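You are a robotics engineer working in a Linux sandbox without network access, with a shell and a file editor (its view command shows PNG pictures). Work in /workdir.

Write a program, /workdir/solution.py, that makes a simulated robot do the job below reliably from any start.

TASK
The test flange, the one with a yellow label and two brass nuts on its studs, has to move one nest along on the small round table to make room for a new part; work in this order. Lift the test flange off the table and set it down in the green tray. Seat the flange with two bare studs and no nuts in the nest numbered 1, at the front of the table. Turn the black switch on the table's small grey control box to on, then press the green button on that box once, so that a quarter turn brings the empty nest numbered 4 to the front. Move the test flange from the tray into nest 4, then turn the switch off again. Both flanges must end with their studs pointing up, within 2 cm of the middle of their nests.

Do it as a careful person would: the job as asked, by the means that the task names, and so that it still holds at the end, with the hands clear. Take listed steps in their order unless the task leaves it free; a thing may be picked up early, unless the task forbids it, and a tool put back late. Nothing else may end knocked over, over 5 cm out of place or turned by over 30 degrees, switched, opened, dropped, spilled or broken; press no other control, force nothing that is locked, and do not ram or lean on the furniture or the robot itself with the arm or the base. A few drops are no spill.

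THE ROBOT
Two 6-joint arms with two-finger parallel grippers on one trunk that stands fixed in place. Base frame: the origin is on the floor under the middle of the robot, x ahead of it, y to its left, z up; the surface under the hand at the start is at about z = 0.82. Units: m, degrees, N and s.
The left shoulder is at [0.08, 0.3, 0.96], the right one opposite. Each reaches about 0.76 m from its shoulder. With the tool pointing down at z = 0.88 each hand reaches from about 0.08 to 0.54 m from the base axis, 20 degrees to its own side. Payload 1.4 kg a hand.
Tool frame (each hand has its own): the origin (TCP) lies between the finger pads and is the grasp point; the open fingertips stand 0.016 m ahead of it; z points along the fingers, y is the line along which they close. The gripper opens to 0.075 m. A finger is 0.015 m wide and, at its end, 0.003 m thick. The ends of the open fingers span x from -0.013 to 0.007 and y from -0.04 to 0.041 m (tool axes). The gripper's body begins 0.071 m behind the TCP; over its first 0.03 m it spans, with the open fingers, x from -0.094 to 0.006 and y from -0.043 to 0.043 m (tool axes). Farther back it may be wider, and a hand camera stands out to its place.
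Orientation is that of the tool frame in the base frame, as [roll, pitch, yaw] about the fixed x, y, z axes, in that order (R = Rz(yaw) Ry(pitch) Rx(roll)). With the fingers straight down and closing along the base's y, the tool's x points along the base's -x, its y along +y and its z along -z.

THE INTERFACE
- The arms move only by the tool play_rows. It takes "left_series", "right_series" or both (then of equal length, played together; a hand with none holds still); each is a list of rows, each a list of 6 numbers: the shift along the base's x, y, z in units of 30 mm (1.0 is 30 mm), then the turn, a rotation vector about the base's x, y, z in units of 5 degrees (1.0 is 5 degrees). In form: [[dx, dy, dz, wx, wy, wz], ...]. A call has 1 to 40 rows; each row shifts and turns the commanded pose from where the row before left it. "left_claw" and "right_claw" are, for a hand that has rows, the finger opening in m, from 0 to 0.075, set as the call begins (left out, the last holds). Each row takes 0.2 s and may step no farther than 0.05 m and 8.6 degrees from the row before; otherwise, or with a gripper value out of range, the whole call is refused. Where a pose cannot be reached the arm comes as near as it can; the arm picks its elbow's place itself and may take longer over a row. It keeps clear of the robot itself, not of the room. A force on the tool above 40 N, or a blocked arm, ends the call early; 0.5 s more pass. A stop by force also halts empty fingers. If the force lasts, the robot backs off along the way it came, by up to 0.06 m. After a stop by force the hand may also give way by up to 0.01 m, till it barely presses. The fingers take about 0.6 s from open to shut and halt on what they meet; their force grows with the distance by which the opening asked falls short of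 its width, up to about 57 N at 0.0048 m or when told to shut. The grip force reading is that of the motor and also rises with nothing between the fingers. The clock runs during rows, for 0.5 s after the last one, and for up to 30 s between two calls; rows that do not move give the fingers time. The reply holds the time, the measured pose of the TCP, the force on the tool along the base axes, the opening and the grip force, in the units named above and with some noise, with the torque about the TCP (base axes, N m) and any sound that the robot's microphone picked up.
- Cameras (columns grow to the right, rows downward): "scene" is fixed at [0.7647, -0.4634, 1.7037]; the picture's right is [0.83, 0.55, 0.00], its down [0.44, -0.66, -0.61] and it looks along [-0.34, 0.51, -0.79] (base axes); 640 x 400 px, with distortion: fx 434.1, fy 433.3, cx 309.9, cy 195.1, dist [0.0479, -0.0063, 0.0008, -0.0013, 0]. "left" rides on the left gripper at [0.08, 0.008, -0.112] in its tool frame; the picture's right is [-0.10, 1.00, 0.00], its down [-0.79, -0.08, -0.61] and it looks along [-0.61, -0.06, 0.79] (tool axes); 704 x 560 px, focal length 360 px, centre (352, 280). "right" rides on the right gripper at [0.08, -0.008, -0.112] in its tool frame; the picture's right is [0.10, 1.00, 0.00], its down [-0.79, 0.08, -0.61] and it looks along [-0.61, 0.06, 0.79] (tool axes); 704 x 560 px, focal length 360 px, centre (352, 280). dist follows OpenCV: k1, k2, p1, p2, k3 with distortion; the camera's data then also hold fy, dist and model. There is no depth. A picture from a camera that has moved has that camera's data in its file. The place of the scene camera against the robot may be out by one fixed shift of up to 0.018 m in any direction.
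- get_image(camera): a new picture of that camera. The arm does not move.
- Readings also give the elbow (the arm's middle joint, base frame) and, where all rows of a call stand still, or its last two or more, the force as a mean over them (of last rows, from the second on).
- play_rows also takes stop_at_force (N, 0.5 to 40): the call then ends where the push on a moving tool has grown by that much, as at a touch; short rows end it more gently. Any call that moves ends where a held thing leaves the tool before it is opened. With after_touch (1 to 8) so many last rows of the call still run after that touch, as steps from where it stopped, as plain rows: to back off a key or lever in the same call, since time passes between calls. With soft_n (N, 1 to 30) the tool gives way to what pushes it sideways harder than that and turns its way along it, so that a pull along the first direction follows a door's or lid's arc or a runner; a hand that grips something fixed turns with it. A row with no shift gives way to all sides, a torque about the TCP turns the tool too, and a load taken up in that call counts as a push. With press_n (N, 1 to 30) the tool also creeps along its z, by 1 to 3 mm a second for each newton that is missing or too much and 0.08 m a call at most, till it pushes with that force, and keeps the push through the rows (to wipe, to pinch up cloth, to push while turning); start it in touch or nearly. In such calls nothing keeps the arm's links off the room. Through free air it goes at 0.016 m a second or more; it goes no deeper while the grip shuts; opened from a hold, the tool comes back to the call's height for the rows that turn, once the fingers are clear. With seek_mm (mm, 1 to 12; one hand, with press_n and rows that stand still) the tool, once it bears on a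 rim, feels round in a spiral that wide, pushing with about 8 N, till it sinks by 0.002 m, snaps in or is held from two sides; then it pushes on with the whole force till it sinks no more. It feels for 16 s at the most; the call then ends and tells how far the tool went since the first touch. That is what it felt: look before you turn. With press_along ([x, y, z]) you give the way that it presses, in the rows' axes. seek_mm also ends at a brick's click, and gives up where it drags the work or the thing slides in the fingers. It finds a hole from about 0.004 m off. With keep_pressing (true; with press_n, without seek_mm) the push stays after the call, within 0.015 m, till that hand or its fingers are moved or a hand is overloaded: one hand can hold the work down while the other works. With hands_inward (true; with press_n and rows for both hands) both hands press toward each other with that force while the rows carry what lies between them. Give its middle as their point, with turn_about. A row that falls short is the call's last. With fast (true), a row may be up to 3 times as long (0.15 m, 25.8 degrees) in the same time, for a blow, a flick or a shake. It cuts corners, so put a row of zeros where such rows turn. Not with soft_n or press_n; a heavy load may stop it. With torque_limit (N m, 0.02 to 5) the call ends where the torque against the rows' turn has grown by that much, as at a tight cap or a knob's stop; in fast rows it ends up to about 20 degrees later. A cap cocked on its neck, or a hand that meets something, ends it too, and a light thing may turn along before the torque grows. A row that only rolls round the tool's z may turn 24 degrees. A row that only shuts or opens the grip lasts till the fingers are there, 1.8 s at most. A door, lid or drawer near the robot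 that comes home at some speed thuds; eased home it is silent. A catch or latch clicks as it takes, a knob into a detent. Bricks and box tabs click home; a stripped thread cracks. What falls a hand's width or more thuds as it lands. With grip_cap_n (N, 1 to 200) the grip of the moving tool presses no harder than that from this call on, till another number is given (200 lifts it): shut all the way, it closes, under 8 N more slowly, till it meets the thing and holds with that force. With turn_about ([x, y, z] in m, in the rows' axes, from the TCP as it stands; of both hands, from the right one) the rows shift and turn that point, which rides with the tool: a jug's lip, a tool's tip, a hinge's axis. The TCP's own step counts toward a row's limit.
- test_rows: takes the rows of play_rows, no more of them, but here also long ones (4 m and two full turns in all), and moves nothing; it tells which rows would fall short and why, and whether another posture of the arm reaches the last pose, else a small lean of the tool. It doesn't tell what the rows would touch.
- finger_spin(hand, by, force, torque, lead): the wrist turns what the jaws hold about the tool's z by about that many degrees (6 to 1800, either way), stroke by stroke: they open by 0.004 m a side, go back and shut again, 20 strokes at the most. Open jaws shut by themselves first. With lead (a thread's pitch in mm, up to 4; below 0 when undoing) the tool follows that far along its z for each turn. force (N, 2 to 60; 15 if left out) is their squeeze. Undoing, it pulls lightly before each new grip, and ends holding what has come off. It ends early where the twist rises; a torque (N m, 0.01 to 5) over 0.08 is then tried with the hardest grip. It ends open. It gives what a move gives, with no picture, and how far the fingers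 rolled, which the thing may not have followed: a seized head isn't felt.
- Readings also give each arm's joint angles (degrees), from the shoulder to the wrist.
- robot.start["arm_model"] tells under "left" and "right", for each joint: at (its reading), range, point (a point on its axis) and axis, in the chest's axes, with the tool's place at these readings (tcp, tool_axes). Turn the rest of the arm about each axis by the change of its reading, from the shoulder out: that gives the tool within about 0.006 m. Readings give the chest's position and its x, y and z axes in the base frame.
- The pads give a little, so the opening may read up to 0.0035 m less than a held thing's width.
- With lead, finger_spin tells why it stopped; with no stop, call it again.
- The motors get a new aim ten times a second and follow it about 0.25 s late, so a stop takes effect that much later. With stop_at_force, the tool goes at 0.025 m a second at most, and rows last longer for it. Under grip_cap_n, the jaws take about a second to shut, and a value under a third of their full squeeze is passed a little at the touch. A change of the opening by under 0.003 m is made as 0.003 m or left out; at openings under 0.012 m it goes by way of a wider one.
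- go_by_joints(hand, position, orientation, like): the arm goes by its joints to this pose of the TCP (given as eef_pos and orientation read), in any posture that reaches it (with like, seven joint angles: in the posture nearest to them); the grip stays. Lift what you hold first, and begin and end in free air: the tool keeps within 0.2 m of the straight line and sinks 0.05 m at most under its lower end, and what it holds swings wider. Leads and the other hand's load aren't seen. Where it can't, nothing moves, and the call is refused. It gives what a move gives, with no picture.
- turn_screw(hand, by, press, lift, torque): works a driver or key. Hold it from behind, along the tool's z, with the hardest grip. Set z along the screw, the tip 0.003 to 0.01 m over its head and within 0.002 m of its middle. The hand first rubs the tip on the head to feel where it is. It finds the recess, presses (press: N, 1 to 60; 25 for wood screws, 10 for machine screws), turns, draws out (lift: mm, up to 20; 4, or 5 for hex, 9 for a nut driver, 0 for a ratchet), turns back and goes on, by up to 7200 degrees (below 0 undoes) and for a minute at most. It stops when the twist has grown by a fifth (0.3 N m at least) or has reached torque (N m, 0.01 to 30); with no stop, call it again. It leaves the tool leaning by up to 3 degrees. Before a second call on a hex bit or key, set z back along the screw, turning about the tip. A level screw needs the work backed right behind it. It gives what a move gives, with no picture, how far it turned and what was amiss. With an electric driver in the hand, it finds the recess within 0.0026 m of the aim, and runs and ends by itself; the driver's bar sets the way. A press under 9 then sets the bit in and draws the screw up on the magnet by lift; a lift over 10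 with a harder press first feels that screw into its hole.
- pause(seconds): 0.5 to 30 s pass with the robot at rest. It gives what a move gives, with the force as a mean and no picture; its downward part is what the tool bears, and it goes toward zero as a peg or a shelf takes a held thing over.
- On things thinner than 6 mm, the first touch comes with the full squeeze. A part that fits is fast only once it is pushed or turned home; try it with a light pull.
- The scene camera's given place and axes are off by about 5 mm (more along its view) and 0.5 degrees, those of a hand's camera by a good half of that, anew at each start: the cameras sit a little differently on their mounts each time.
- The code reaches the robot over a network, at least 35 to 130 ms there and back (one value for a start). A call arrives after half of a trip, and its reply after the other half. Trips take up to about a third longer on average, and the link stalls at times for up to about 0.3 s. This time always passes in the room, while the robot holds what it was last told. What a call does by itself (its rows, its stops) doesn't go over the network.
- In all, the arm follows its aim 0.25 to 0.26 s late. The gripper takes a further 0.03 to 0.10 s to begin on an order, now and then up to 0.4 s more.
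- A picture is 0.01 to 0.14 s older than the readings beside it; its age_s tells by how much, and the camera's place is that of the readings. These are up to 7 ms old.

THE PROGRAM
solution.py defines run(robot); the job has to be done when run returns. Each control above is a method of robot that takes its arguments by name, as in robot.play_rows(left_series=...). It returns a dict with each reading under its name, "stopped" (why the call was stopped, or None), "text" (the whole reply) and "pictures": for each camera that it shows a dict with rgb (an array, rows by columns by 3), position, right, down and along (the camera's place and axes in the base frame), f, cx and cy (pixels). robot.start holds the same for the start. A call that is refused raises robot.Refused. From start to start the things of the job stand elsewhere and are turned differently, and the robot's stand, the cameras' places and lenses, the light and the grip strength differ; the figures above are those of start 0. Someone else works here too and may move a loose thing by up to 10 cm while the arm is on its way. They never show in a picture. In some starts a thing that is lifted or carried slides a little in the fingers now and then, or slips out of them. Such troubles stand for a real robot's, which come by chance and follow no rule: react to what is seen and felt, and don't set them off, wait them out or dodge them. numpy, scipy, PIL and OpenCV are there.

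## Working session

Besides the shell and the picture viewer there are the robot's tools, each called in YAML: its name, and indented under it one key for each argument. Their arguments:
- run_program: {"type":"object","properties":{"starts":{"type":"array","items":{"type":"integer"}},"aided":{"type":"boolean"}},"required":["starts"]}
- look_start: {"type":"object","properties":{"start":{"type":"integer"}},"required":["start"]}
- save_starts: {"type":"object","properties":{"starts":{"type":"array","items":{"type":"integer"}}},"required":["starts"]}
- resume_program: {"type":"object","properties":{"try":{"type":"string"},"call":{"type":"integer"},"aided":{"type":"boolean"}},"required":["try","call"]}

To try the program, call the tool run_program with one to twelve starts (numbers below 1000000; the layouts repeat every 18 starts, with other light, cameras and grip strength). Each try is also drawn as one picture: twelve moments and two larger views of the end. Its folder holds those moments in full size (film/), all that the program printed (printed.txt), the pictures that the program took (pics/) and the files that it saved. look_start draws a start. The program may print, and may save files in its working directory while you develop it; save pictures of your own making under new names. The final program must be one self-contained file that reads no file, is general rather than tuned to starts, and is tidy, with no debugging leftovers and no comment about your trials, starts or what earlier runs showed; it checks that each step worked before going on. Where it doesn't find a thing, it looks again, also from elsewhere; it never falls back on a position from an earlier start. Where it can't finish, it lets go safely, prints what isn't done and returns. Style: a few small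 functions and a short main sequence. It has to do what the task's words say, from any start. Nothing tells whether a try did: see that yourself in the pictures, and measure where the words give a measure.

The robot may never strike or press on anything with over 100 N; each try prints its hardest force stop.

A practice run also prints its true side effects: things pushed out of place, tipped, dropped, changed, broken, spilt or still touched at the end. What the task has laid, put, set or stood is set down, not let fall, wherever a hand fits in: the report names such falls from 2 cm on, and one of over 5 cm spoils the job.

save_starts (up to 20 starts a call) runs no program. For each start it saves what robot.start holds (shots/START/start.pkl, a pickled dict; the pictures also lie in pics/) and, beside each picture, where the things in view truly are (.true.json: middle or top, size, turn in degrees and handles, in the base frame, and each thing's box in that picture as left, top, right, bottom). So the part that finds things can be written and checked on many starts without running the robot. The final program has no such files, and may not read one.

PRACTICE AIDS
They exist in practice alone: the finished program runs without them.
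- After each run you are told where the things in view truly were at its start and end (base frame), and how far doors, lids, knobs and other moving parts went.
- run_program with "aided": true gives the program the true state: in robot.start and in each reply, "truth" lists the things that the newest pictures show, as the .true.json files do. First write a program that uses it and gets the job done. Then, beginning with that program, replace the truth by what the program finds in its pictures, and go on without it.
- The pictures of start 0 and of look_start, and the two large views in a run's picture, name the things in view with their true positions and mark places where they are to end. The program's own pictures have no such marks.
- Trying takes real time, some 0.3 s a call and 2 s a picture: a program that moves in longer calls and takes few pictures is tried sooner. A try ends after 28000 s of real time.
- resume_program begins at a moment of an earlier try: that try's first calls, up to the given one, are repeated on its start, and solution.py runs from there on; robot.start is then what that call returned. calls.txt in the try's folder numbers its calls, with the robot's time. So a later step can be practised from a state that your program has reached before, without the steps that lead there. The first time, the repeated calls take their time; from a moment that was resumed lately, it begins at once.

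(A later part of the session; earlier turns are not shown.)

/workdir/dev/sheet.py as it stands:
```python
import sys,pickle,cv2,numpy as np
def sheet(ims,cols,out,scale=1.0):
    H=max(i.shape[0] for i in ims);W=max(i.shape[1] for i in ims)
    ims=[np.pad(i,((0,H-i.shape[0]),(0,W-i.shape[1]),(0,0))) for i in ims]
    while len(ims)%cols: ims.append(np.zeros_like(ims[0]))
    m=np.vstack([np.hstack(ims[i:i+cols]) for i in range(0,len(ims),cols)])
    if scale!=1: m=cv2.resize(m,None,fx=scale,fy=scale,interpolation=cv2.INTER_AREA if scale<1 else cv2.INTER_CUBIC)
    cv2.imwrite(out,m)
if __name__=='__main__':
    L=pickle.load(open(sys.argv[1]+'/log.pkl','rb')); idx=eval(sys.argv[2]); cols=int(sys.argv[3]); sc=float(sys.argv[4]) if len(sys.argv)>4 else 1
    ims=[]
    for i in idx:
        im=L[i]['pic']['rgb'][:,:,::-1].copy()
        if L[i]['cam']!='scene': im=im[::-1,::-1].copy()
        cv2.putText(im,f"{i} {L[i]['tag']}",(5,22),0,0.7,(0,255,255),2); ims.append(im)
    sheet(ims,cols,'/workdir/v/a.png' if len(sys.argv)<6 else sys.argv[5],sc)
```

```bash
cd /workdir/dev; cat s5_task.py
```

```text
# ---------------------------------------------------------------- moving a flange

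def find_again(cell, arm, flange, first_views=()):
    flange.pose = cell.find(flange.name, partial(cell.seek_stray, flange=flange, near=flange.pose), flange.pose, first_views)
    cell.other_arm(arm).park()


def look_for(cell, arm, flange):
    """Updates the flange's pose from where the hand is, or else from elsewhere; true if it had not moved."""
    view, before = arm.look(), flange.pose
    if cell.floor_at(before) == TABLE_TOP:
        cell.align(arm, view)
    elif cell.floor_at(before) == TRAY_FLOOR:
        cell.check_tray(view)
    seen = cell.spot_flange(view, flange, before)
    if seen is None:
        find_again(cell, arm, flange, [view])
    else:
        flange.pose = seen
    return apart(flange.pose, before) < 0.012


def let_go(arm):
    arm.load = None
    arm.fingers(AJAR)
    arm.move(arm.over(arm.target, 0.07), step=0.02)


def take_stud(arm, grip):
    """Shuts the fingers on a stud, a little higher each time that they meet its nut instead."""
    arm.fingers(0.0)
    for rise in (0.003, 0.006):
        if arm.reading("opening") < 0.0115:
            break
        arm.fingers(AJAR)
        arm.target = lifted(grip, rise)
        arm.settle(height=0.001)
        arm.fingers(0.0)
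    return 0.005 < arm.reading("opening") < 0.0115


def lift(cell, arm, flange, height):
    """Lifts the gripped flange, first drawing it out from under the round table; gives its pose in the hand."""
    grip, held = arm.target, inv(arm.tool()) @ flange.pose
    under = TABLE_RADIUS + 0.008 - norm(apply(flange.pose, FLANGE)[:, :2] - cell.table[:2, 3], axis=1).min()
    out = unit((flange.pose - cell.table)[:3, 3] * [1, 1, 0]) * max(0.0, under) * (cell.floor_at(flange.pose) < TABLE_TOP)
    clear = pose(out) @ lifted(grip, 0.012 - 0.008 * out.any())
    arm.load = (-flange.weight, apply(held, [0, 0, 0.006]))
    arm.move(grip, clear, arm.raised(clear, max(height, grip[2, 3] + 0.045)), step=0.015)
    return held


def pick_up(cell, arm, flange):
    """Lifts the flange by a stud and gives its pose in the hand, or None if that did not work."""
    cell.other_arm(arm).park()
    grip = stud_grip(cell, arm, flange)
    if grip is None:
        return put_right(cell, arm, flange)
    if not (arm.travel(arm.over(backed(grip, 0.03), 0.04), claw=AJAR) and look_for(cell, arm, flange)):
        return None
    grip = stud_grip(cell, arm, flange)
    if grip is None or not (arm.travel(arm.over(grip, 0.04), claw=AJAR) and arm.descend(grip)):
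        return None
    if not take_stud(arm, grip):
        return let_go(arm)
    return lift(cell, arm, flange, TRAVEL_HEIGHT)


def planned(cell, arm, flange, held, places):
    """The hand's pose at the best of the places; if it reaches none, at the place that the flange came from."""
    cost, place = best_place(cell, arm, flange, held, places)
    return place if np.isfinite(cost) else flange.pose @ inv(held)


def carry(arm, T):
    """True if the flange has come to T and is still in the hand."""
    return any(arm.holds() and arm.travel(T, step=0.025) for _ in range(3)) and arm.holds()


def ease_down(arm, place, stir):
    """Lowers the hand until the flange bears on what is under it, and slides it round by stir to let it drop in."""
    arm.move(place, step=0.01)
    if arm.holds():
        arm.load, pressed = None, lifted(place, -0.012)
        around = [pose((x, 1.7 * y, 0)) @ pressed for x, y in circle(0, 0, stir, 8)[[*range(8), 0]] if stir]
        arm.move(pressed, *around, pressed, step=0.012)
        arm.move(lifted(place, arm.tool()[2, 3] - place[2, 3]), step=0.012)


def set_in_tray(cell, arm, flange, held):
    for _ in range(4):
        place = planned(cell, arm, flange, held, tray_places(cell))
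        if not carry(arm, arm.raised(place, TRAVEL_HEIGHT - 0.01)) or cell.check_tray(arm.look()):
            break
    place = planned(cell, arm, flange, held, tray_places(cell))
    if carry(arm, arm.over(place)) and arm.move(lifted(place, 0.012), step=0.015):
        arm.settle(0.004, 0.006)
    if arm.holds():
        ease_down(arm, place, stir=0.0)
    return held


def hanging(cell, arm, flange, held):
    """The flange's pose in the hand as the other hand's camera sees it; along its line of sight that counts less."""
    watcher = cell.other_arm(arm)
    for swing in (20, 35):
        watcher.travel(watching_pose(cell, watcher, arm.target, swing), claw=OPEN)
        view, felt = watcher.look(), arm.tool() @ held
        if arm.holds() and cell.align(watcher, view):
            seen = first_good(view.search(flange.model, felt, spread(0.018, 0.014, 9, 12), slack=0.003, samples=60000), 0.47)
            if seen is not None:
                sight = unit(seen[:3, 3] - view.T[:3, 3])
                doubt = (felt - seen)[:2, 3] @ sight[:2] / (sight[:2] @ sight[:2])
                return inv(arm.tool()) @ pose(np.clip(0.55 * doubt, -0.005, 0.005) * sight) @ seen
    return held


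def seat_in_nest(cell, arm, flange, held):
    if carry(arm, arm.over(planned(cell, arm, flange, held, nest_places(cell)), 0.035)):
        held = hanging(cell, arm, flange, held)
    place = planned(cell, arm, flange, held, nest_places(cell))
    if carry(arm, arm.over(place, 0.03)) and arm.move(lifted(place, 0.012), step=0.012):
        arm.settle(0.0015, 0.004)
    if arm.holds():
        ease_down(arm, place, stir=0.006)
    return held


def put_right(cell, carrier, flange):
    """Takes a flange that the carrier cannot lift by a stud, with either hand, and sets it down where and how it can."""
    find_again(cell, carrier, flange)
    if stud_grip(cell, carrier, flange) is not None:
        return
    places = spare_places(cell, flange, carrier)
    plans = [(*best_grip(cell, arm, flange, grips, places), arm, grips.opening)
             for arm in cell.arms for grips in (stud_grips(arm, flange), face_grips(), bore_grips())]
    _, grip, arm, opening = min(plans, key=lambda plan: plan[0])
    if grip is None:
        raise Stuck(f"the {flange.name} lies where no hand can take it")
    cell.other_arm(arm).park()
    if arm.travel(backed(grip, 0.04), claw=opening) and arm.settle(0.004, 0.004) and arm.move(grip, step=0.01):
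        arm.settle(0.003, 0.003)
        arm.fingers(0.0)
        if arm.holds():
            turn_over(cell, arm, flange, places)
    arm.load = None
    arm.fingers(opening)
    arm.move(backed(arm.target, 0.04), arm.over(backed(arm.target, 0.04), 0.06), step=0.012)
    find_again(cell, carrier, flange)


def turn_over(cell, arm, flange, places):
    """Brings the gripped flange to the best of the places, high up and by way of the middle of the wrist's range."""
    held = lift(cell, arm, flange, TURNING_HEIGHT)
    place = planned(cell, arm, flange, held, places)
    above = arm.raised(place, TURNING_HEIGHT)
    middle = (arm.target + above)[:3, 3] / 2
    arm.move(arm.raised(hand_pose(middle, arm.bearing(middle), 45), TURNING_HEIGHT), above)
    if carry(arm, lifted(place, 0.02)):
        arm.settle(0.004, 0.006)
        ease_down(arm, place, stir=0.0)
    flange.pose = flat(*place[:2, 3], BENCH)


def in_tray(cell, flange, strict):
    rim = apply(flange.pose, np.c_[PLATE, np.zeros(len(PLATE))])
    return outside(cell.tray, TRAY_HALF, rim).max() < 0.003 and tilt_of(flange.pose) < 8


def in_nest(cell, flange, strict):
    """Strictly, the flange lies flat between the nest's blocks; else it is just well within what is asked."""
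    if strict:
        return apart(flange.pose, cell.nest()) < 0.009 and tilt_of(flange.pose) < 1.6 and flange.pose[2, 3] < TABLE_TOP + 0.0025
    return apart(flange.pose, cell.nest()) < 0.015


def transfer(cell, arm, flange, set_down, arrived):
    """Moves the flange until it has been set down by the hand and the hand's camera shows it in its place."""
    settings = 0
    for _ in range(14):
        held = pick_up(cell, arm, flange)
        if held is None:
            continue
        held = set_down(cell, arm, flange, held)
        where, kept = arm.tool() @ held, arm.holds()
        flange.pose, settings = flat(*where[:2, 3], cell.floor_at(where), yaw_of(where)), settings + kept
        let_go(arm)
        look_for(cell, arm, flange)
        if kept and arrived(cell, flange, strict=settings < 3):
            return
    raise Stuck(f"the {flange.name} does not get to its place")


# ---------------------------------------------------------------- the control box

def switch_angle(view, box):
    """Where the blade of the switch points, in degrees from the box's own ahead."""
    angles = np.arange(ON, OFF + 1, 3.0)
    return angles[np.argmax([view.support(blade_model, box @ flat(0, 0, 0, angle), 1.2)[0] for angle in angles])]


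def look_at_switch(cell, arm):
    cell.other_arm(arm).park()
    for distance, swing in ((0.05, 0), (0.09, 15), (0.09, -15)):
        arm.travel(arm.vantage(apply(cell.box, BUTTON / 3), distance, BOX_TOP + 0.1, 30, swing), claw=OPEN)
        view = arm.look()
        if cell.check_box(view):
            return switch_angle(view, cell.box)
    raise Stuck("the hand does not see the control box")


def leaned(cell, arm, poses_at):
    """The poses, in the box's frame, at the least lean of the hand that leaves the elbow well bent."""
    options = [poses_at(lean) for lean in range(28, 62, 2)]
    bends = np.array([arm.bend(lifted(cell.box @ poses, 0.015)).min() for poses in options])
    if bends.max() < LEAST_BEND:
        raise Stuck("the control box is out of reach")
    return options[bends.clip(None, EASY_BEND).argmax()]


def hover_at_box(cell, arm, local, claw):
    """Brings the hand over a pose given in the box's frame and finds the box again from there."""
    return arm.travel(arm.over(cell.box @ local), claw=claw) and cell.check_box(arm.look())


def set_switch(cell, goal):
    """Takes the blade of the switch between the fingers and swings the hand about its axis."""
    arm = cell.arm_for(cell.box)
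    for _ in range(5):
        angle = look_at_switch(cell, arm)
        if abs(angle - goal) < 10:
            return
        arc = np.array([flat(0, 0, 0, a) for a in np.linspace(angle, goal + 1.5 * np.sign(goal), 13)])
        path = leaned(cell, arm, lambda lean: arc @ hand_pose([-0.003, 0, 0.013], 0, lean) @ pose(-TIP))
        if hover_at_box(cell, arm, path[0], 0.03) and arm.descend(cell.box @ path[0]):
            arm.fingers(0.0)
            if arm.holds():
                arm.move(*cell.box @ path[1:], step=0.025, rest=1)
            arm.fingers(0.03)
        arm.move(arm.over(arm.target), step=0.015)
    raise Stuck("the switch does not turn")


def press_button(cell, arm, force):
    """One stroke down and up with the tips of the shut fingers, begun well clear of the button."""
    heading = arm.bearing(cell.box[:3, 3]) - yaw_of(cell.box)
    local = leaned(cell, arm, lambda lean: hand_pose(BUTTON, heading, lean) @ pose(-TIP))
    if hover_at_box(cell, arm, local, 0.0) and arm.descend(lifted(cell.box @ local, 0.02), height=0.004):
        top = cell.box @ local
        touch, arm.load = arm.aim_for(top), (force, TIP)
        arm.play([touch, arm.aim_for(lifted(top, -0.004))], step=0.008, rest=1)
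        arm.load = None
        arm.move(top, arm.over(top), step=0.025)


def has_turned(cell, arm):
    """Whether the front nest is empty rather than holding the bare flange."""
    for distance, height in ((0.33, 1.02), (0.30, 1.05), (0.36, 1.0), (0.27, 1.04)):
        arm.travel(arm.vantage(cell.table[:3, 3], distance, height, 30), claw=OPEN, rest=8)
        view = arm.look()
        if cell.align(arm, view):
            if cell.spot_flange(view, cell.bare, cell.nest()) is not None:
                return False
            if view.support(ring_model, cell.nest(), 1.5)[0] > 0.5:
                return True
    raise Stuck("neither an empty nest nor the bare flange shows at the front of the round table")


def index_table(cell):
    arm = cell.arm_for(cell.box)
    for force in (5, 7, 9, 11):
        press_button(cell, arm, force)
        if has_turned(cell, cell.other_arm(arm)):
            cell.bare.pose = cell.nest(1)
            return
        set_switch(cell, ON)
    raise Stuck("the round table does not turn")


# ---------------------------------------------------------------- the job

def check_flanges(cell):
    scene = cell.scene()
    for flange, nest in ((cell.test, cell.nest()), (cell.bare, cell.nest(1))):
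        if apart(cell.find(flange.name, partial(cell.spot_flange, flange=flange, guess=nest), nest, [scene]), nest) > 0.02:
            raise Stuck(f"the {flange.name} is no longer in its nest")


def run(robot):
    cell = Cell(robot)
    steps = [
        ("find the things", cell.survey),
        ("test flange into the tray", lambda: transfer(cell, cell.arm_for(cell.tray), cell.test, set_in_tray, in_tray)),
        ("bare flange into nest 1", lambda: transfer(cell, cell.arm_for(cell.bare.pose), cell.bare, seat_in_nest, in_nest)),
        ("switch on", lambda: set_switch(cell, ON)),
        ("quarter turn", lambda: index_table(cell)),
        ("test flange into nest 4", lambda: transfer(cell, cell.arm_for(cell.tray), cell.test, seat_in_nest, in_nest)),
        ("switch off", lambda: set_switch(cell, OFF)),
        ("last check of both flanges", lambda: check_flanges(cell)),
    ]
    for done, (_, step) in enumerate(steps):
        try:
            step()
        except (Stuck, robot.Refused) as why:
            print(f"Stopped: {why}. Not done: {', '.join(name for name, _ in steps[done:])}.")
            break
    for arm in cell.arms:
        arm.park()
```

```bash
cd /workdir/dev; cat d10.py; echo ------; cat shim.py; echo ------; cat x3.py; echo -----; cat dd.py; echo ----; cat d7.py; ls ../runs | tail -20
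```

```text
# usage: d10.py run:idx,... -> crops about the true flange
exec(open('/workdir/dev/vf.py').read().split("if __name__")[0])
ims=[]
for a in sys.argv[3:]:
    run,idxs=a.split(':'); L,F=load(run)
    for i in eval('['+idxs+']'):
        fs=[f for f in F if f[0]=='fit' and f[1]==i and f[2] in('test','bare')]
        f=max(fs,key=lambda f:f[7][0][1]*f[7][0][2]); v=view_of(L,f); nm='studded test flange' if f[2]=='test' else 'bare studded flange'
        t=[t for l in L[:i+1] if isinstance(l[2],dict) for t in l[2].get('truth',[]) if t['name']==nm][-1]
        sc=4 if f[8][0]<=400 else 1.2; r=int(sys.argv[2])//2
        im=draw(v,[(MODELS[f[2]],f[7][0][0])],scale=sc,flip=False); u=(v.project(np.array(t['centre']))*sc).astype(int)
        im=np.pad(im,((r,r),(r,r),(0,0)))[max(0,u[1]):u[1]+2*r,max(0,u[0]):u[0]+2*r]
        im=im if sc==4 else im[::-1,::-1].copy(); cv2.putText(im,f"{run[-2:]} {i} {f[7][0][1]:.2f}",(5,18),0,.6,(0,255,255),2); ims.append(im)
sheet(ims,int(sys.argv[1]),'/workdir/v/a.png')
------


# ======== practice-only logging ========
import pickle as _pk, traceback as _tb, sys as _sys, time as _time
np.set_printoptions(suppress=True, linewidth=250)
_OUT=open('log.txt','w'); _print=print
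def print(*a):
    _print(*a,file=_OUT,flush=True)
    if str(a[0]).startswith(('Stopped','Traceback','NOTE')): _print(*a)
_LAST={}; _SEEN=set(); _LOG=[]; _FITS=[]; _T=[0.0]; _N=[0]
def _show(T): return 'None' if T is None else f"{(T[:3,3]*1000).round(1)} yaw {yaw_of(T):.1f} tilt {tilt_of(T):.1f}"
def _who():
    f=_sys._getframe(2); names=[]
    while f and len(names)<3:
        n=f.f_code.co_name
        if n not in ('play','w','<lambda>','run','_run','<genexpr>','look','scene') and not n.startswith('_'): names.append(n)
        f=f.f_back
    return '<'.join(names)
class _Robot:
    def __init__(s,r): s._r=r; s.start=r.start; s.Refused=r.Refused; _LOG.append(('start',{},r.start,''))
    def __getattr__(s,name):
        def w(**kw):
            who=_who()
            try: r=getattr(s._r,name)(**kw)
            except s._r.Refused as e:
                print('REFUSED',name,e); _LOG.append((name,kw,str(e),who)); raise
            _LOG.append((name,kw,r,who)); _T[0]=r.get('time_s',_T[0]); _N[0]+=1
            if r.get('stopped'): print(f"NOTE #{len(_LOG)-1} t={_T[0]:.0f} {who} {r['stopped'][:70]}")
            for t in r.get('truth',[]):
                if 'studded' in t['name'] and 'centre' in t:
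                    k=(tuple(t['centre']),t['tilt']); o=_LAST.get(t['name'])
                    if o is None or norm(np.subtract(k[0],o[0]))>.002 or abs(k[1]-o[1])>2: _LAST[t['name']]=k; print(f"  TRUE {t['name'][:4]} {(np.array(t['centre'])*1000).round().astype(int)} yaw {t['yaw']} tilt {t['tilt']}")
            if name=='get_image': print(f"#{len(_LOG)-1} picture {kw['camera']} {who}")
            elif name!='play_rows': print(f"#{len(_LOG)-1} {name} {who}",r['stopped'])
            return r
        return w
_play=Arm.play
def _wplay(s,aims,**kw):
    who=_who(); ok=_play(s,aims,**kw); L=s.readings
    if ok and not aims and kw.get('rest')==1: return ok
    extra=[l for l in L['text'].split('\n') if not l.startswith(('left_','right_','chest','time_s','left joints allow','right joints allow')) and not ('so far' in l and l in _SEEN)]
    _SEEN.update(extra)
    e=gap(s.tool(),s.target); T=s.target
    print(f"#{len(_LOG)-1} {s.hand[0]} t={L['time_s']:.0f} {who} to={(T[:3,3]*1000).round().astype(int)} h={np.degrees(np.arctan2(-T[0,1],T[1,1])):.0f} l={180-tilt_of(T):.0f} err={(e[:3]*1000).round(1)} {np.degrees(e[3:]).round(1)} op={s.reading('opening')*1000:.1f} {'' if ok else 'EARLY'} {L['stopped'] or ''} {extra or ''}")
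    _FITS.append(('play',len(_LOG)-1,s.hand,s.aim.copy(),s.target.copy(),s.errors.copy(),s.load))
    return ok
Arm.play=_wplay
_search=View.search
def _wsearch(s,model,guess,span,*a,**kw):
    r=_search(s,model,guess,span,*a,**kw); name=getattr(model,'__name__',None) or ('test' if model.keywords['nuts'] else 'bare')
    idx=next((i for i in range(len(_LOG)-1,-1,-1) if isinstance(_LOG[i][2],dict) and any(p is s.picture for p in _LOG[i][2].get('pictures',{}).values())),-1)
    print(f"     {name}@{idx} span={span[0]*1000:.0f} {_show(r[0].pose)} n={len(guess.reshape(-1,4,4))} moved={(gap(r[0].pose,guess.reshape(-1,4,4)[0])[:3]*1000).round() if guess.ndim==2 else ''} q={np.round([f.support for f in r[:3]],2)} shown={r[0].shown:.2f}")
    _FITS.append(('fit',idx,name,s.T.copy(),np.packbits(s.free),guess.reshape(-1,4,4)[0].copy(),span.copy(),[(f.pose,f.support,f.shown) for f in r],s.picture['rgb'].shape))
    return r
View.search=_wsearch
_correct=Arm.correct
def _wcorrect(s,*a,**k):
    r=_correct(s,*a,**k); print(f"     errors {s.hand} {np.degrees(s.errors[:6]).round(1)} {(s.errors[6:9]*1000).round(1)} {np.degrees(s.errors[9:]).round(1)}"); return r
Arm.correct=_wcorrect
_put=put_right
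def put_right(cell,arm,flange):
    print('NOTE put_right',f'#{len(_LOG)-1}',flange.name[:4],_show(flange.pose)); _put(cell,arm,flange); print('NOTE   ->',f'#{len(_LOG)-1}',_show(flange.pose))
_angle=switch_angle
def switch_angle(*a):
    r=_angle(*a); print('     switch angle',r); return r
_support=View.support
def _wsupport(s,model,*a,**k):
    r=_support(s,model,*a,**k)
    if model is ring_model: print('     ring',np.round(r,2))
    return r
View.support=_wsupport
_run=run
def run(robot):
    try: _run(_Robot(robot))
    except Exception: print(_tb.format_exc())
    finally: _pk.dump((_LOG,_FITS),open('log.pkl','wb'))

------


# ======== drop experiment: the real recovery after let-go drops ========
_DROPS={'n':0,'rng':None}; _transfer=transfer; _carry=carry
def transfer(cell,arm,flange,set_down,arrived):
    _DROPS['n']=2; _DROPS['cell']=cell
    if _DROPS['rng'] is None: _DROPS['rng']=np.random.default_rng(int(cell.tray[0,3]*1e6))
    _transfer(cell,arm,flange,set_down,arrived)
def carry(arm,T):
    if _DROPS['n'] and arm.holds() and _sys._getframe(1).f_code.co_name!='turn_over':
        _DROPS['n']-=1; rng=_DROPS['rng']; cell=_DROPS['cell']
        a,b=arm.raised(arm.target,TRAVEL_HEIGHT),arm.raised(T,TRAVEL_HEIGHT)
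        fs=np.linspace(0,1,41); Ts=[nudge(a,f*gap(b,a)) for f in fs]
        off=np.array([norm(apply(U,arm.load[1])[:2]-cell.table[:2,3])-TABLE_RADIUS for U in Ts])
        i=np.abs(off-rng.uniform(0.0,0.03)).argmin() if rng.random()<.75 else rng.integers(41)
        arm.move(Ts[i],step=.025); arm.load=None; arm.play([],claw=AJAR,rest=2); arm.fingers(0.0); arm.recover()
        print(f'NOTE dropped #{len(_LOG)-1} off={off[i]*1000:.0f}')
        return False
    return _carry(arm,T)
-----
# dataset of tipped flanges
exec(open('/workdir/dev/clean.py').read()); exec(open('/workdir/dev/devlib.py').read())
import glob
NAMES={'test flange':'studded test flange','bare flange':'bare studded flange'}
def cases():
    out=[]
    for d in sorted(glob.glob('/workdir/runs/010_start*')):
        L,F=pickle.load(open(d+'/log.pkl','rb')); cell=[f for f in F if f[0]=='cell'][0]
        for name in NAMES:
            vs=[f for f in F if f[0]=='view' and f[2]==name]
            if not vs: continue
            k=max(i for i in range(vs[0][1]) if L[i][0]=='get_image' and L[i][1]['camera']=='scene')
            tr=[t for t in L[k][2]['truth'] if t['name']==NAMES[name]][0]
            p=L[k][2]['pictures']['scene']; views=[('scene',p,cell[4]@camera_pose(p),None,tr)]
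            for f in vs:
                cam=L[f[1]][1]['camera']; p=L[f[1]][2]['pictures'][cam]
                t2=[t for t in L[f[1]][2]['truth'] if t['name']==NAMES[name]]
                views.append((cam,p,f[3],f[4],t2[0] if t2 else tr))
            other=[t for i in range(k+1) if isinstance(L[i][2],dict) for t in L[i][2].get('truth',[]) if t['name'] in NAMES.values() and t['name']!=NAMES[name]][-1]
            out.append(dict(run=d[-2:],name=name,truth=tr,views=views,table=vs[0][5],tray=vs[0][6],box=vs[0][7],other=other,errors=cell[5],start={k:v for k,v in L[0][2].items()}))
    return out
def mkview(v):
    cam,p,T,free,_=v; w=View(p,T)
    if free is not None: w.free=np.unpackbits(free)[:w.free.size].reshape(w.free.shape)
    return w
if __name__=='__main__':
    C=cases(); pickle.dump(C,open('/workdir/dev/tipped.pkl','wb'))
    for i,c in enumerate(C): print(i,c['run'],c['name'],len(c['views']),c['truth'])
    ims=[]
    for i in (0,1,4):
        c=C[i]
        for v in c['views'][:5]:
            w=mkview(v); u=w.project(np.array(c['truth']['centre'])).astype(int); r=40 if v[0]=='scene' else 120
            im=np.pad(np.uint8((np.exp(w.colour)-20).clip(0,255))[:,:,::-1],((r,r),(r,r),(0,0)))[max(0,u[1]):u[1]+2*r,max(0,u[0]):u[0]+2*r]
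            im=cv2.resize(im,(320,320),interpolation=cv2.INTER_CUBIC); ims.append(im if v[0]=='scene' else im[::-1,::-1].copy())
    sheet(ims,5,'/workdir/v/a.png')
----
exec(open('/workdir/dev/d1.py').read().split("def job")[0])
class R0: pass
def full(c):
    cell,fl=mkcell(c); r=R0(); r.start=c['start']; cell.readings=dict(c['start']); cell.arms=[Arm(r,h,cell.readings) for h in('left','right')]
    for a,e in zip(cell.arms,c['errors']): a.errors=e
    return cell,fl
def desc(arm,T):
    z=T[:3,2]; return f"{(T[:3,3]*1000).round().astype(int)} lean {180-tilt_of(T):.0f} swing {(np.degrees(np.arctan2(z[1],z[0]))-arm.bearing(T[:3,3])+180)%360-180:.0f} yz {T[2,1]:.2f} xz {T[2,0]:.2f} bend {arm.bend(T):.0f}"
def plan(cell,fl):
    carrier=cell.arms[not fl.nuts]
    places = spare_places(cell, fl, carrier)
    plans = [(*best_grip(cell, arm, fl, g, places), arm, n) for arm in cell.arms for n,g in (('stud',stud_grips(arm, fl)),('face',face_grips()),('bore',bore_grips()))]
    cost,grip,arm,n=min(plans,key=lambda p:p[0])
    if grip is None: return 'NONE',None
    held=inv(grip)@fl.pose; pc,place=best_place(cell,arm,fl,held,places); F=place@held
    return f"{arm.hand[0]} {n} {cost:.0f} | {desc(arm,grip)} -> {desc(arm,place)} tilt {tilt_of(F):.0f} down {np.degrees(np.arctan2(-F[1,2],-F[0,2])):.0f}",F
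def job(i):
    c=C[i]; cell,fl=full(c); t=time.time(); ct=np.array(c['truth']['centre'])
    r=[x[2][1] for x in pickle.load(open('d1.pkl','rb')) if x[0]==i and x[1]>0]; fl.pose=max(r,key=lambda x:x[1]*x[2])[0]
    if i in(11,13): cell.test.pose=cell.tray
    if i in(6,15): fl.pose=[x[2] for x in pickle.load(open('d4.pkl','rb')) if x[:2] in((6,0),(15,3)) and x[0]==i][0]
    out=[]
    for k in range(3):
        s,F=plan(cell,fl); out.append(f"{i} down {np.degrees(np.arctan2(-fl.pose[1,2],-fl.pose[0,2])):.0f} tab {(apart(fl.pose,cell.table)-.19)*1000:.0f} tray {outside(cell.tray,TRAY_HALF,fl.pose[:3,3])*1000:.0f} {s} t {time.time()-t:.0f}")
        if F is None or tilt_of(F)<90: break
        fl.pose=F
    return '\n'.join(out)
if __name__=='__main__':
    for s in Pool().map(job,range(len(C)),1): print(s)
010_start27
010_start28
010_start30
011_start36
011_start37
011_start38
011_start39
011_start40
011_start41
011_start42
011_start43
011_start44
011_start45
011_start46
011_start47
012_start46
013_start54
013_start55
013_start56
013_start57
```

```bash
cd /workdir/dev; python3 d10.py 5 320 013_start57:26,29,32,35,38,40,43,46,49,52 && grep -n "" ../runs/013_start57/log.txt | sed -n 40,140p | cut -c1-220
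```

```text
40:#21 l t=40 fingers<carry<set_in_tray to=[556 124 962] h=-17 l=50 err=[ 8.9 -4.4 11.8] [-1.1 -2.4 -0.2] op=0.0   
41:#22 go_by_joints recover<carry<set_in_tray None
42:NOTE dropped #22 off=18
43:#23 l t=42 fingers<let_go<transfer to=[564 119 989] h=-17 l=53 err=[-0.5 -0.  -6.9] [ 0.1  0.6 -0.1] op=40.0   
44:#24 l t=44 move<let_go<transfer to=[ 564  119 1059] h=-17 l=53 err=[ 0.4 -1.3 -6.1] [-0.   0.1 -0.2] op=40.0   
45:#26 picture left look_for<transfer<transfer
46:     test@26 span=15 [568.1  70.  820. ] yaw 92.4 tilt 0.0 n=1 moved=[0. 0. 0.] q=[0. 0. 0.] shown=0.00
47:     test@26 span=42 [794.9 242.6 821.2] yaw 35.5 tilt 0.8 n=285 moved= q=[0.24 0.21 0.16] shown=0.32
48:     test@26 span=42 [762.1 277.9 888.7] yaw 62.4 tilt 4.4 n=165 moved= q=[0.28 0.23 0.2 ] shown=0.92
49:     test@26 span=42 [782.8 266.3 849.2] yaw -0.3 tilt 136.4 n=458 moved= q=[0.26 0.33 0.37] shown=0.49
50:     test@26 span=42 [ 651.2 -151.9  917.1] yaw 23.4 tilt 139.3 n=209 moved= q=[0.34 0.29 0.28] shown=0.94
51:#27 l t=54 move<travel<views to=[ 459  119 1000] h=-24 l=14 err=[1.4 2.  3.4] [-0.2 -0.5  0.4] op=75.0   
52:#29 picture left views<find<find_again
53:     test@29 span=42 [553.6  72.1 819.5] yaw 102.3 tilt 5.4 n=285 moved= q=[0.23 0.23 0.22] shown=1.00
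54:     test@29 span=42 [746.2 277.7 889.2] yaw 61.7 tilt 2.0 n=165 moved= q=[0.29 0.25 0.25] shown=0.99
55:     test@29 span=42 [575.3 120.6 848.2] yaw -135.1 tilt 131.4 n=448 moved= q=[0.44 0.41 0.3 ] shown=1.00
56:     test@29 span=42 [674.1 263.1 915.6] yaw 134.9 tilt 138.3 n=204 moved= q=[0.31 0.26 0.26] shown=0.94
57:#30 l t=65 move<travel<views to=[ 450   48 1000] h=11 l=22 err=[1.1 0.8 3.1] [-0.3 -0.1 -0.1] op=75.0   
58:#32 picture left views<find<find_again
59:     test@32 span=42 [558.6  92.4 820. ] yaw 72.3 tilt 2.2 n=285 moved= q=[0.22 0.19 0.19] shown=1.00
60:     test@32 span=42 [750.2  27.8 887.2] yaw -0.3 tilt 13.2 n=165 moved= q=[0.38 0.27 0.21] shown=0.93
61:     test@32 span=42 [540.4  67.2 848.1] yaw -117.3 tilt 136.0 n=433 moved= q=[0.34 0.29 0.29] shown=1.00
62:     test@32 span=42 [669.5  29.5 916.1] yaw 164.6 tilt 137.3 n=211 moved= q=[0.22 0.21 0.2 ] shown=1.00
63:#33 l t=76 move<travel<views to=[ 507  173 1000] h=-59 l=22 err=[ 0.9 -1.   2.8] [ 0.  -0.6  0.3] op=75.0   
64:#35 picture left views<find<find_again
65:     test@35 span=42 [544.7  79.7 819.8] yaw 14.7 tilt 2.5 n=285 moved= q=[0.26 0.25 0.23] shown=1.00
66:     test@35 span=42 [ 613.  -137.7  889.1] yaw -1.0 tilt 2.4 n=165 moved= q=[0.25 0.24 0.24] shown=1.00
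67:     test@35 span=42 [381.9 105.9 848.5] yaw 135.7 tilt 126.2 n=429 moved= q=[0.52 0.35 0.33] shown=0.69
68:     test@35 span=42 [ 649.9 -142.9  917.6] yaw 0.2 tilt 138.7 n=206 moved= q=[0.31 0.3  0.27] shown=1.00
69:#36 l t=86 move<travel<views to=[ 532   86 1000] h=-24 l=30 err=[1.3 1.5 5.4] [-0.2 -0.2 -0.2] op=75.0   
70:#38 picture left views<find<find_again
71:     test@38 span=42 [568.1  74.3 819.9] yaw 79.0 tilt 3.7 n=285 moved= q=[0.25 0.22 0.21] shown=0.88
72:     test@38 span=42 [752.7  17.1 887.6] yaw 119.2 tilt 8.8 n=165 moved= q=[0.22 0.22 0.19] shown=1.00
73:     test@38 span=42 [577.9 118.5 847.6] yaw -131.8 tilt 130.5 n=460 moved= q=[0.38 0.37 0.31] shown=0.86
74:     test@38 span=42 [ 592.1 -134.9  916.2] yaw -51.5 tilt 139.2 n=209 moved= q=[0.27 0.17 0.17] shown=1.00
75:#39 l t=98 move<travel<park to=[ 330  330 1020] h=-0 l=25 err=[ 4.  -0.6  1.3] [ 0.1 -0.4 -0.2] op=75.0   
76:#40 picture scene views<find<find_again
77:     test@40 span=42 [445.7  66.4 820.4] yaw 167.3 tilt 1.2 n=285 moved= q=[0.23 0.22 0.22] shown=0.91
78:     test@40 span=42 [636.   28.5 888.3] yaw 70.6 tilt 4.5 n=165 moved= q=[0.26 0.26 0.26] shown=1.00
79:     test@40 span=42 [546.4 217.8 848.3] yaw 144.7 tilt 129.0 n=381 moved= q=[0.46 0.4  0.25] shown=1.00
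80:     test@40 span=42 [659.8  36.4 916. ] yaw -95.5 tilt 138.6 n=228 moved= q=[0.35 0.26 0.24] shown=1.00
81:#41 r t=108 move<travel<views to=[ 471   -1 1000] h=36 l=30 err=[ 1.  -2.8  2.3] [ 0.2 -0.5 -0.4] op=75.0   
82:#43 picture right views<find<find_again
83:     test@43 span=42 [581.6 232.1 820.9] yaw 155.4 tilt 2.0 n=285 moved= q=[0.23 0.23 0.21] shown=1.00
84:     test@43 span=42 [763.3 284.5 890. ] yaw 84.0 tilt 1.1 n=165 moved= q=[0.3  0.26 0.28] shown=1.00
85:     test@43 span=42 [421.  114.2 848.3] yaw -44.5 tilt 129.3 n=412 moved= q=[0.44 0.3  0.29] shown=1.00
86:     test@43 span=42 [701.1 233.7 916.3] yaw 133.2 tilt 137.8 n=217 moved= q=[0.33 0.31 0.32] shown=1.00
87:#44 r t=118 move<travel<views to=[ 529  -44 1000] h=71 l=42 err=[-0.3 -0.4  2.4] [-0.1 -0.6 -0.3] op=75.0   
88:#46 picture right views<find<find_again
89:     test@46 span=42 [547.1  77.3 819.9] yaw 102.6 tilt 1.8 n=285 moved= q=[0.23 0.22 0.21] shown=1.00
90:     test@46 span=42 [636.1  30.6 888.4] yaw 107.2 tilt 1.8 n=165 moved= q=[0.25 0.25 0.22] shown=1.00
91:     test@46 span=42 [534.7 119.5 848.6] yaw 53.7 tilt 134.3 n=399 moved= q=[0.34 0.28 0.26] shown=1.00
92:     test@46 span=42 [525.9  19.5 915.3] yaw 57.5 tilt 132.2 n=220 moved= q=[0.4  0.33 0.26] shown=1.00
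93:#47 r t=130 move<travel<views to=[ 448   68 1000] h=1 l=42 err=[ 1.2 -2.   3. ] [ 0.3 -0.1  0.3] op=75.0   
94:#49 picture right views<find<find_again
95:     test@49 span=42 [785.8 291.6 821.5] yaw 119.0 tilt 1.9 n=285 moved= q=[0.27 0.21 0.19] shown=0.82
96:     test@49 span=42 [640.4  25.9 887.7] yaw 48.1 tilt 0.2 n=165 moved= q=[0.27 0.24 0.24] shown=1.00
97:     test@49 span=42 [601.  130.9 848.6] yaw -137.6 tilt 132.8 n=389 moved= q=[0.46 0.44 0.44] shown=1.00
98:     test@49 span=42 [536.3  29.2 915.1] yaw -93.9 tilt 145.7 n=233 moved= q=[0.27 0.27 0.26] shown=1.00
99:#50 r t=140 move<travel<views to=[ 536   46 1000] h=36 l=46 err=[-1.3 -1.7  3.3] [-0.1 -0.4 -0.2] op=75.0   
100:#52 picture right views<find<find_again
101:     test@52 span=42 [585.2 236.8 820.9] yaw 155.6 tilt 2.1 n=285 moved= q=[0.18 0.16 0.15] shown=1.00
102:     test@52 span=42 [641.6  29.9 888.7] yaw 143.5 tilt 0.7 n=165 moved= q=[0.22 0.22 0.22] shown=1.00
103:     test@52 span=42 [599.7 124.1 847.6] yaw -109.0 tilt 136.6 n=426 moved= q=[0.28 0.27 0.21] shown=0.91
104:     test@52 span=42 [667.7 209.4 918.9] yaw 153.9 tilt 136.6 n=225 moved= q=[0.32 0.31 0.3 ] shown=1.00
105:#53 r t=152 move<travel<park to=[ 330 -330 1020] h=-0 l=25 err=[3.9 0.1 0.1] [-0.3 -0.2 -0.3] op=75.0   
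106:#54 picture scene views<find<find_again
107:     test@54 span=42 [446.4  68.6 820.5] yaw 145.9 tilt 2.0 n=285 moved= q=[0.24 0.24 0.23] shown=0.95
108:     test@54 span=42 [631.8  27.1 887.9] yaw 143.5 tilt 1.6 n=165 moved= q=[0.26 0.25 0.25] shown=1.00
109:     test@54 span=42 [521.4 259.2 847.8] yaw 153.0 tilt 138.6 n=381 moved= q=[0.39 0.34 0.24] shown=1.00
110:     test@54 span=42 [659.9  36.5 916. ] yaw -95.5 tilt 138.6 n=228 moved= q=[0.35 0.24 0.22] shown=1.00
111:Stopped: the test flange is not to be seen. Not done: test flange into the tray, bare flange into nest 1, switch on, quarter turn, test flange into nest 4, switch off, last check of both flanges.
```

View /workdir/v/a.png

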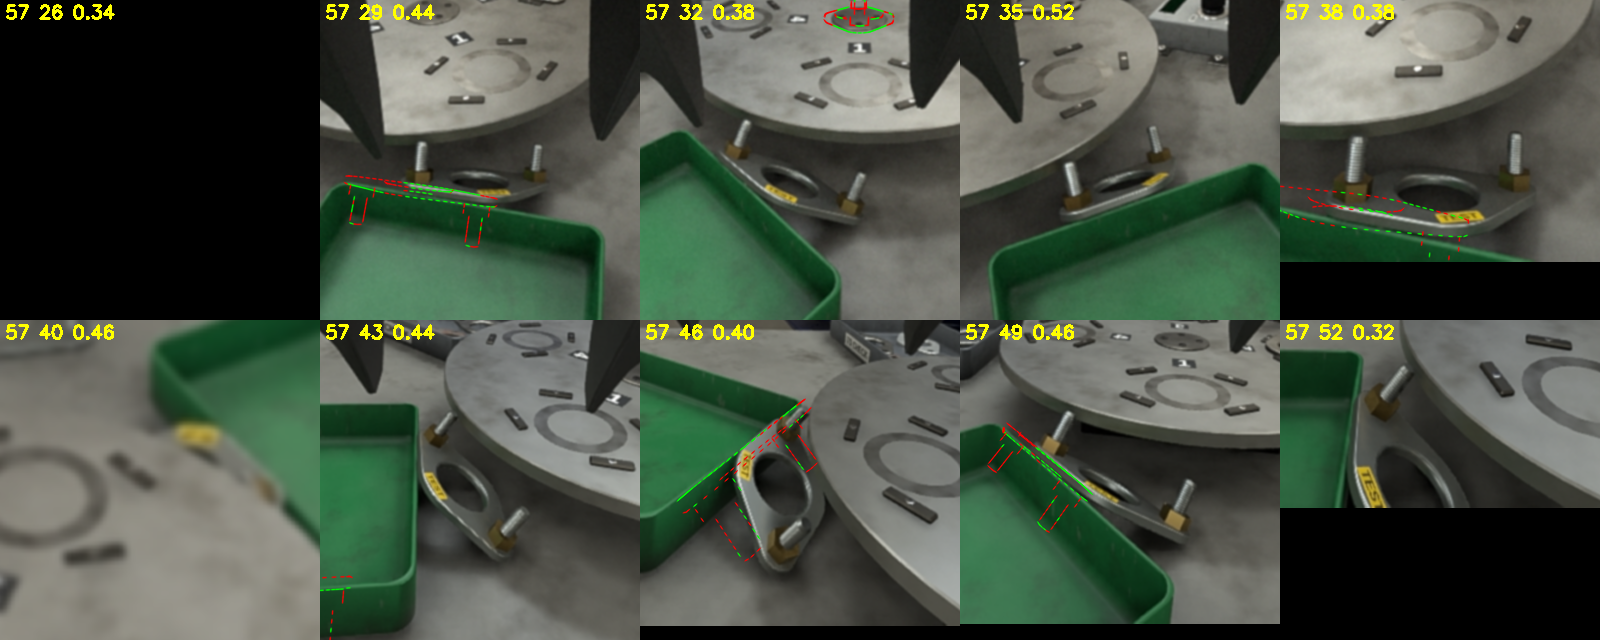

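```bash
cd /workdir/dev; cat vf.py; echo -----; cat d1.py; echo ----; cat devlib.py; sed -n 1,40p ../runs/013_start57/log.txt | cut -c1-200
```

```text
# usage: vf.py run "idx list" cols scale [nocrop] -> overlays of the best fit of each flange search
exec(open('/workdir/dev/clean.py').read()); exec(open('/workdir/dev/devlib.py').read())
MODELS=dict(test=partial(flange_model,nuts=True),bare=partial(flange_model,nuts=False),table_model=table_model,tray_model=tray_model,box_model=box_model)
def load(run): return pickle.load(open(f'/workdir/runs/{run}/log.pkl','rb'))
def pic_of(L,idx,shape):
    P=L[idx][2]['pictures']; return next(p for p in P.values() if p['rgb'].shape==shape)
def view_of(L,f):
    _,idx,name,T,free,guess,span,fits,shape=f
    v=View(pic_of(L,idx,shape),T); v.free=np.unpackbits(free)[:shape[0]*shape[1]].reshape(shape[:2]); return v
if __name__=='__main__':
    L,F=load(sys.argv[1]); idx=eval(sys.argv[2]); cols=int(sys.argv[3]); sc=float(sys.argv[4]); mode=sys.argv[5] if len(sys.argv)>5 else ''
    ims=[]
    for i in idx:
        fs=[f for f in F if f[0]=='fit' and f[1]==i]
        fl=[f for f in fs if f[2] in('test','bare')] or fs
        f=fl[0]; v=view_of(L,f); flip=f[8][0]>400
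        im=draw(v,[(MODELS[f[2]],f[7][0][0])],scale=sc,crop='full' not in mode,flip=flip,margin=40)
        cv2.putText(im,f"{i} {f[2]} {f[7][0][1]:.2f}",(5,18),0,0.6,(0,255,255),2); ims.append(im)
    sheet(ims,cols,'/workdir/v/a.png')
-----
exec(open('/workdir/dev/dd.py').read().split("if __name__")[0])
from multiprocessing import Pool
cv2.setNumThreads(1)
C=pickle.load(open('tipped.pkl','rb'))
def mkcell(c):
    cell=Cell.__new__(Cell); cell.test, cell.bare = Flange("test flange", True, 2.3, 0.0165), Flange("bare flange", False, 2.1, 0.0125)
    cell.table,cell.tray,cell.box=c['table'],c['tray'],c['box']
    fl=cell.test if c['name']=='test flange' else cell.bare; o=c['other']; ot=cell.other_flange(fl)
    ot.pose=flat(*o['centre'],o['yaw'])@pose(R=turn('x',o['tilt']))@pose((0,0,-.017))
    return cell,fl
def job(a):
    i,j=a; c=C[i]; cell,fl=mkcell(c); v=mkview(c['views'][j]); ct=np.array(c['views'][j][4]['centre'])
    near=flat(*(ct[:2]+np.random.default_rng(i).uniform(-.08,.08,2)),BENCH); out=[]
    for rests in (UPRIGHT,STUDS_DOWN):
        cell.seek_flange(v,fl,near,.16,rests); f=[f for f in cell.fits if f.shown>.4]
        out.append(f[0] if f else Fit(np.eye(4),0,0))
    return i,j,[(f.pose,f.support,f.shown,norm(apply(f.pose,[0,0,.017])-ct)) for f in out]
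if __name__=='__main__':
    t=time.time(); R=Pool().map(job,[(i,j) for i,c in enumerate(C) for j in range(len(c['views']))],1); pickle.dump(R,open('d1.pkl','wb'))
    for i,c in enumerate(C):
        r=[x[2] for x in R if x[0]==i]
        best=max(r[1:],key=lambda x:x[1][1]*x[1][2])[1][0]; ds=np.degrees(np.arctan2(-best[1,2],-best[0,2]))
        print(f"{i:2d} t{c['truth']['tilt']:3d} down{ds:5.0f} |",' '.join(f"{x[0][1]*100:2.0f}/{x[1][1]*100:2.0f}({min(99,x[1][3]*1000):2.0f})" for x in r))
    print(time.time()-t)
----
import pickle,os,json,time,sys
np.set_printoptions(suppress=True,linewidth=220)
from sheet import sheet
def draw(view,items,scale=2,crop=None,flip=True,margin=25):
    im=cv2.resize(np.uint8((np.exp(view.colour)-20).clip(0,255))[:,:,::-1],None,fx=scale,fy=scale,interpolation=cv2.INTER_CUBIC); allp=[]
    for model,T in items:
        E=placed(T,model(view.eye(T))); uv,n,off,w,seen=view.match(E,1)
        for u,nn,ww,s in zip(uv,n,w,seen):
            if not s: continue
            c=(u+.5)*scale-.5; t=np.array([nn[1],-nn[0]])*2.0
            cv2.line(im,tuple(np.int32((c-t)*16)),tuple(np.int32((c+t)*16)),(0,255,0) if ww>.4 else (0,0,255),1,cv2.LINE_AA,4); allp.append(c)
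    if crop and allp:
        a=np.maximum(np.min(allp,0)-margin,0).astype(int); b=(np.max(allp,0)+margin).astype(int); im=im[a[1]:b[1],a[0]:b[0]]
    return im[::-1,::-1].copy() if flip else im
def show(T): return f"{(T[:3,3]*1000).round(1)} yaw {yaw_of(T):.1f} tilt {np.degrees(T[:2,2]).round(1)}"
def truths(i):
    T={}
    for c in ('scene','left','right'):
        for t in json.load(open(f'/workdir/shots/{i}/pics/000_{c}.true.json'))['things']: T.setdefault(t['name']+('_top' if 'top' in t else ''),t)
    return T
def start(i): return pickle.load(open(f'/workdir/shots/{i}/start.pkl','rb'))
  TRUE stud [663 -12 905] yaw -90.0 tilt 0
  TRUE bare [440 -68 837] yaw -90.0 tilt 0
#1 l t=2 move<travel<park to=[ 330  330 1020] h=-0 l=25 err=[-0.6 -1.1  0.7] [0.1 0.6 0. ] op=75.0   
#2 r t=5 move<travel<park to=[ 330 -330 1020] h=-0 l=25 err=[-0.8 -0.1  1.2] [-0.5  0.1 -0.3] op=75.0   
#3 picture scene find_table<survey<<module>
     table_model@3 span=250 [761.8  31.3 888.7] yaw -0.2 tilt 0.2 n=3 moved= q=[0.68 0.67 0.67] shown=0.91
#4 l t=9 move<travel<sight_table to=[ 446  153 1020] h=-21 l=30 err=[-1.1  2.3  1.5] [-0.2  0.1  0.5] op=75.0   
#6 picture left sight_table<find_table<survey
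     table_model@6 span=55 [771.1  22.2 905.5] yaw 1.2 tilt 2.9 n=1 moved=[  7. -10.  17.] q=[0.61 0.61 0.61] shown=0.76
     errors left [ 0.1 -0.  -0.1  2.6 -0.4  1.7] [-0.5  0.3 -1. ] [0.  0.1 0. ]
#7 r t=13 move<travel<sight_table to=[ 456 -113 1020] h=25 l=30 err=[-2.  -2.2  2.3] [ 0.1 -0.1 -0.4] op=75.0   
#9 picture right sight_table<find_table<survey
     table_model@9 span=55 [764.   26.3 876. ] yaw 1.3 tilt 1.9 n=1 moved=[  0.  -6. -12.] q=[0.67 0.67 0.67] shown=0.84
     errors right [ 0.  -0.4 -0.5 -0.1 -0.7  2. ] [-0.   0.2 -0.3] [-0. -0.  0.]
     errors left [ 0.4  0.8 -1.   2.6 -0.3  1.9] [-1.8  0.9 -0.8] [0.  0.2 0. ]
     errors right [ 0.2 -1.2  0.4 -0.  -0.7  2.2] [ 1.3  0.6 -0.6] [ 0.  -0.1  0. ]
     tray_model@3 span=70 [450.3 189.6 819.1] yaw 136.9 tilt 0.1 n=18 moved= q=[0.67 0.66 0.31] shown=1.00
     box_model@3 span=250 [ 574.7 -197.   859.9] yaw 0.5 tilt 0.0 n=3 moved= q=[0.61 0.61 0.61] shown=1.00
     test@6 span=42 [517.6  63.7 818.4] yaw 46.9 tilt 1.0 n=75 moved= q=[0.19 0.18 0.18] shown=1.00
     test@6 span=42 [663.  -12.1 886.4] yaw 87.9 tilt 0.8 n=105 moved= q=[0.64 0.63 0.62] shown=0.74
     bare@3 span=42 [435.2 -66.1 819.8] yaw 93.2 tilt 2.6 n=510 moved= q=[0.61 0.6  0.58] shown=1.00
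     bare@3 span=42 [516.  -34.8 888.2] yaw 83.9 tilt 3.7 n=90 moved= q=[0.48 0.48 0.42] shown=1.00
#10 r t=24 move<travel<park to=[ 330 -330 1020] h=-0 l=25 err=[2.7 0.1 0.9] [-0.5 -0.5 -0.1] op=75.0   
#11 l t=27 move<travel<pick_up to=[640  44 975] h=-20 l=52 err=[1.7 1.1 4.5] [-0.  -0.5  0. ] op=40.0   
#13 picture left look_for<pick_up<transfer
     table_model@13 span=12 [760.9  28.6 891.2] yaw 0.1 tilt 0.3 n=1 moved=[-1.  1.  3.] q=[0.56] shown=0.86
     errors left [ 0.3  1.4 -2.1  3.2 -0.3  1.9] [0.  1.2 0.3] [0.1 0.1 0. ]
     test@13 span=15 [660.   -9.6 888. ] yaw 89.8 tilt 0.3 n=1 moved=[-3.  2.  2.] q=[0.74 0.74 0.74] shown=0.93
#14 l t=30 move<travel<pick_up to=[654  39 959] h=-20 l=50 err=[ 2.3 -1.   3.3] [-0.3 -0.4 -0.1] op=40.0   
#15 l t=31 move<descend<pick_up to=[657  38 925] h=-20 l=50 err=[ -0.   -0.  -10.2] [0.4 1.2 0. ] op=40.0   
#16 l t=32 settle<descend<pick_up to=[657  38 919] h=-20 l=50 err=[ 0.3  0.8 -1.4] [-0.1 -0.1  0.1] op=40.0   
  TRUE stud [662 -10 905] yaw -91.0 tilt 1
#17 l t=33 fingers<take_stud<pick_up to=[657  38 919] h=-20 l=50 err=[1.4 1.6 1.1] [ 0.  -0.5  0.4] op=8.4   
  TRUE stud [656  -9 957] yaw -91.0 tilt 0
#18 l t=35 move<lift<pick_up to=[652  40 964] h=-20 l=50 err=[1.1 0.8 7.5] [-0.4 -0.8  0.2] op=8.4   
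  TRUE stud [557  73 938] yaw -89.0 tilt 2
#19 l t=37 move<carry<set_in_tray to=[556 124 962] h=-17 l=50 err=[ 0.2 -0.6 -6.8] [0.4 1.1 0.1] op=8.4   
  TRUE stud [572  72 855] yaw -104.0 tilt 33
#20 l t=38 carry<set_in_tray<transfer to=[556 124 962] h=-17 l=50 err=[ 8.5 -4.2 11.5] [-1.1 -2.4 -0.1] op=40.3   
#21 l t=40 fingers<carry<set_in_tray to=[556 124 962] h=-17 l=50 err=[ 8.9 -4.4 11.8] [-1.1 -2.4 -0.2] op=0.0   
```

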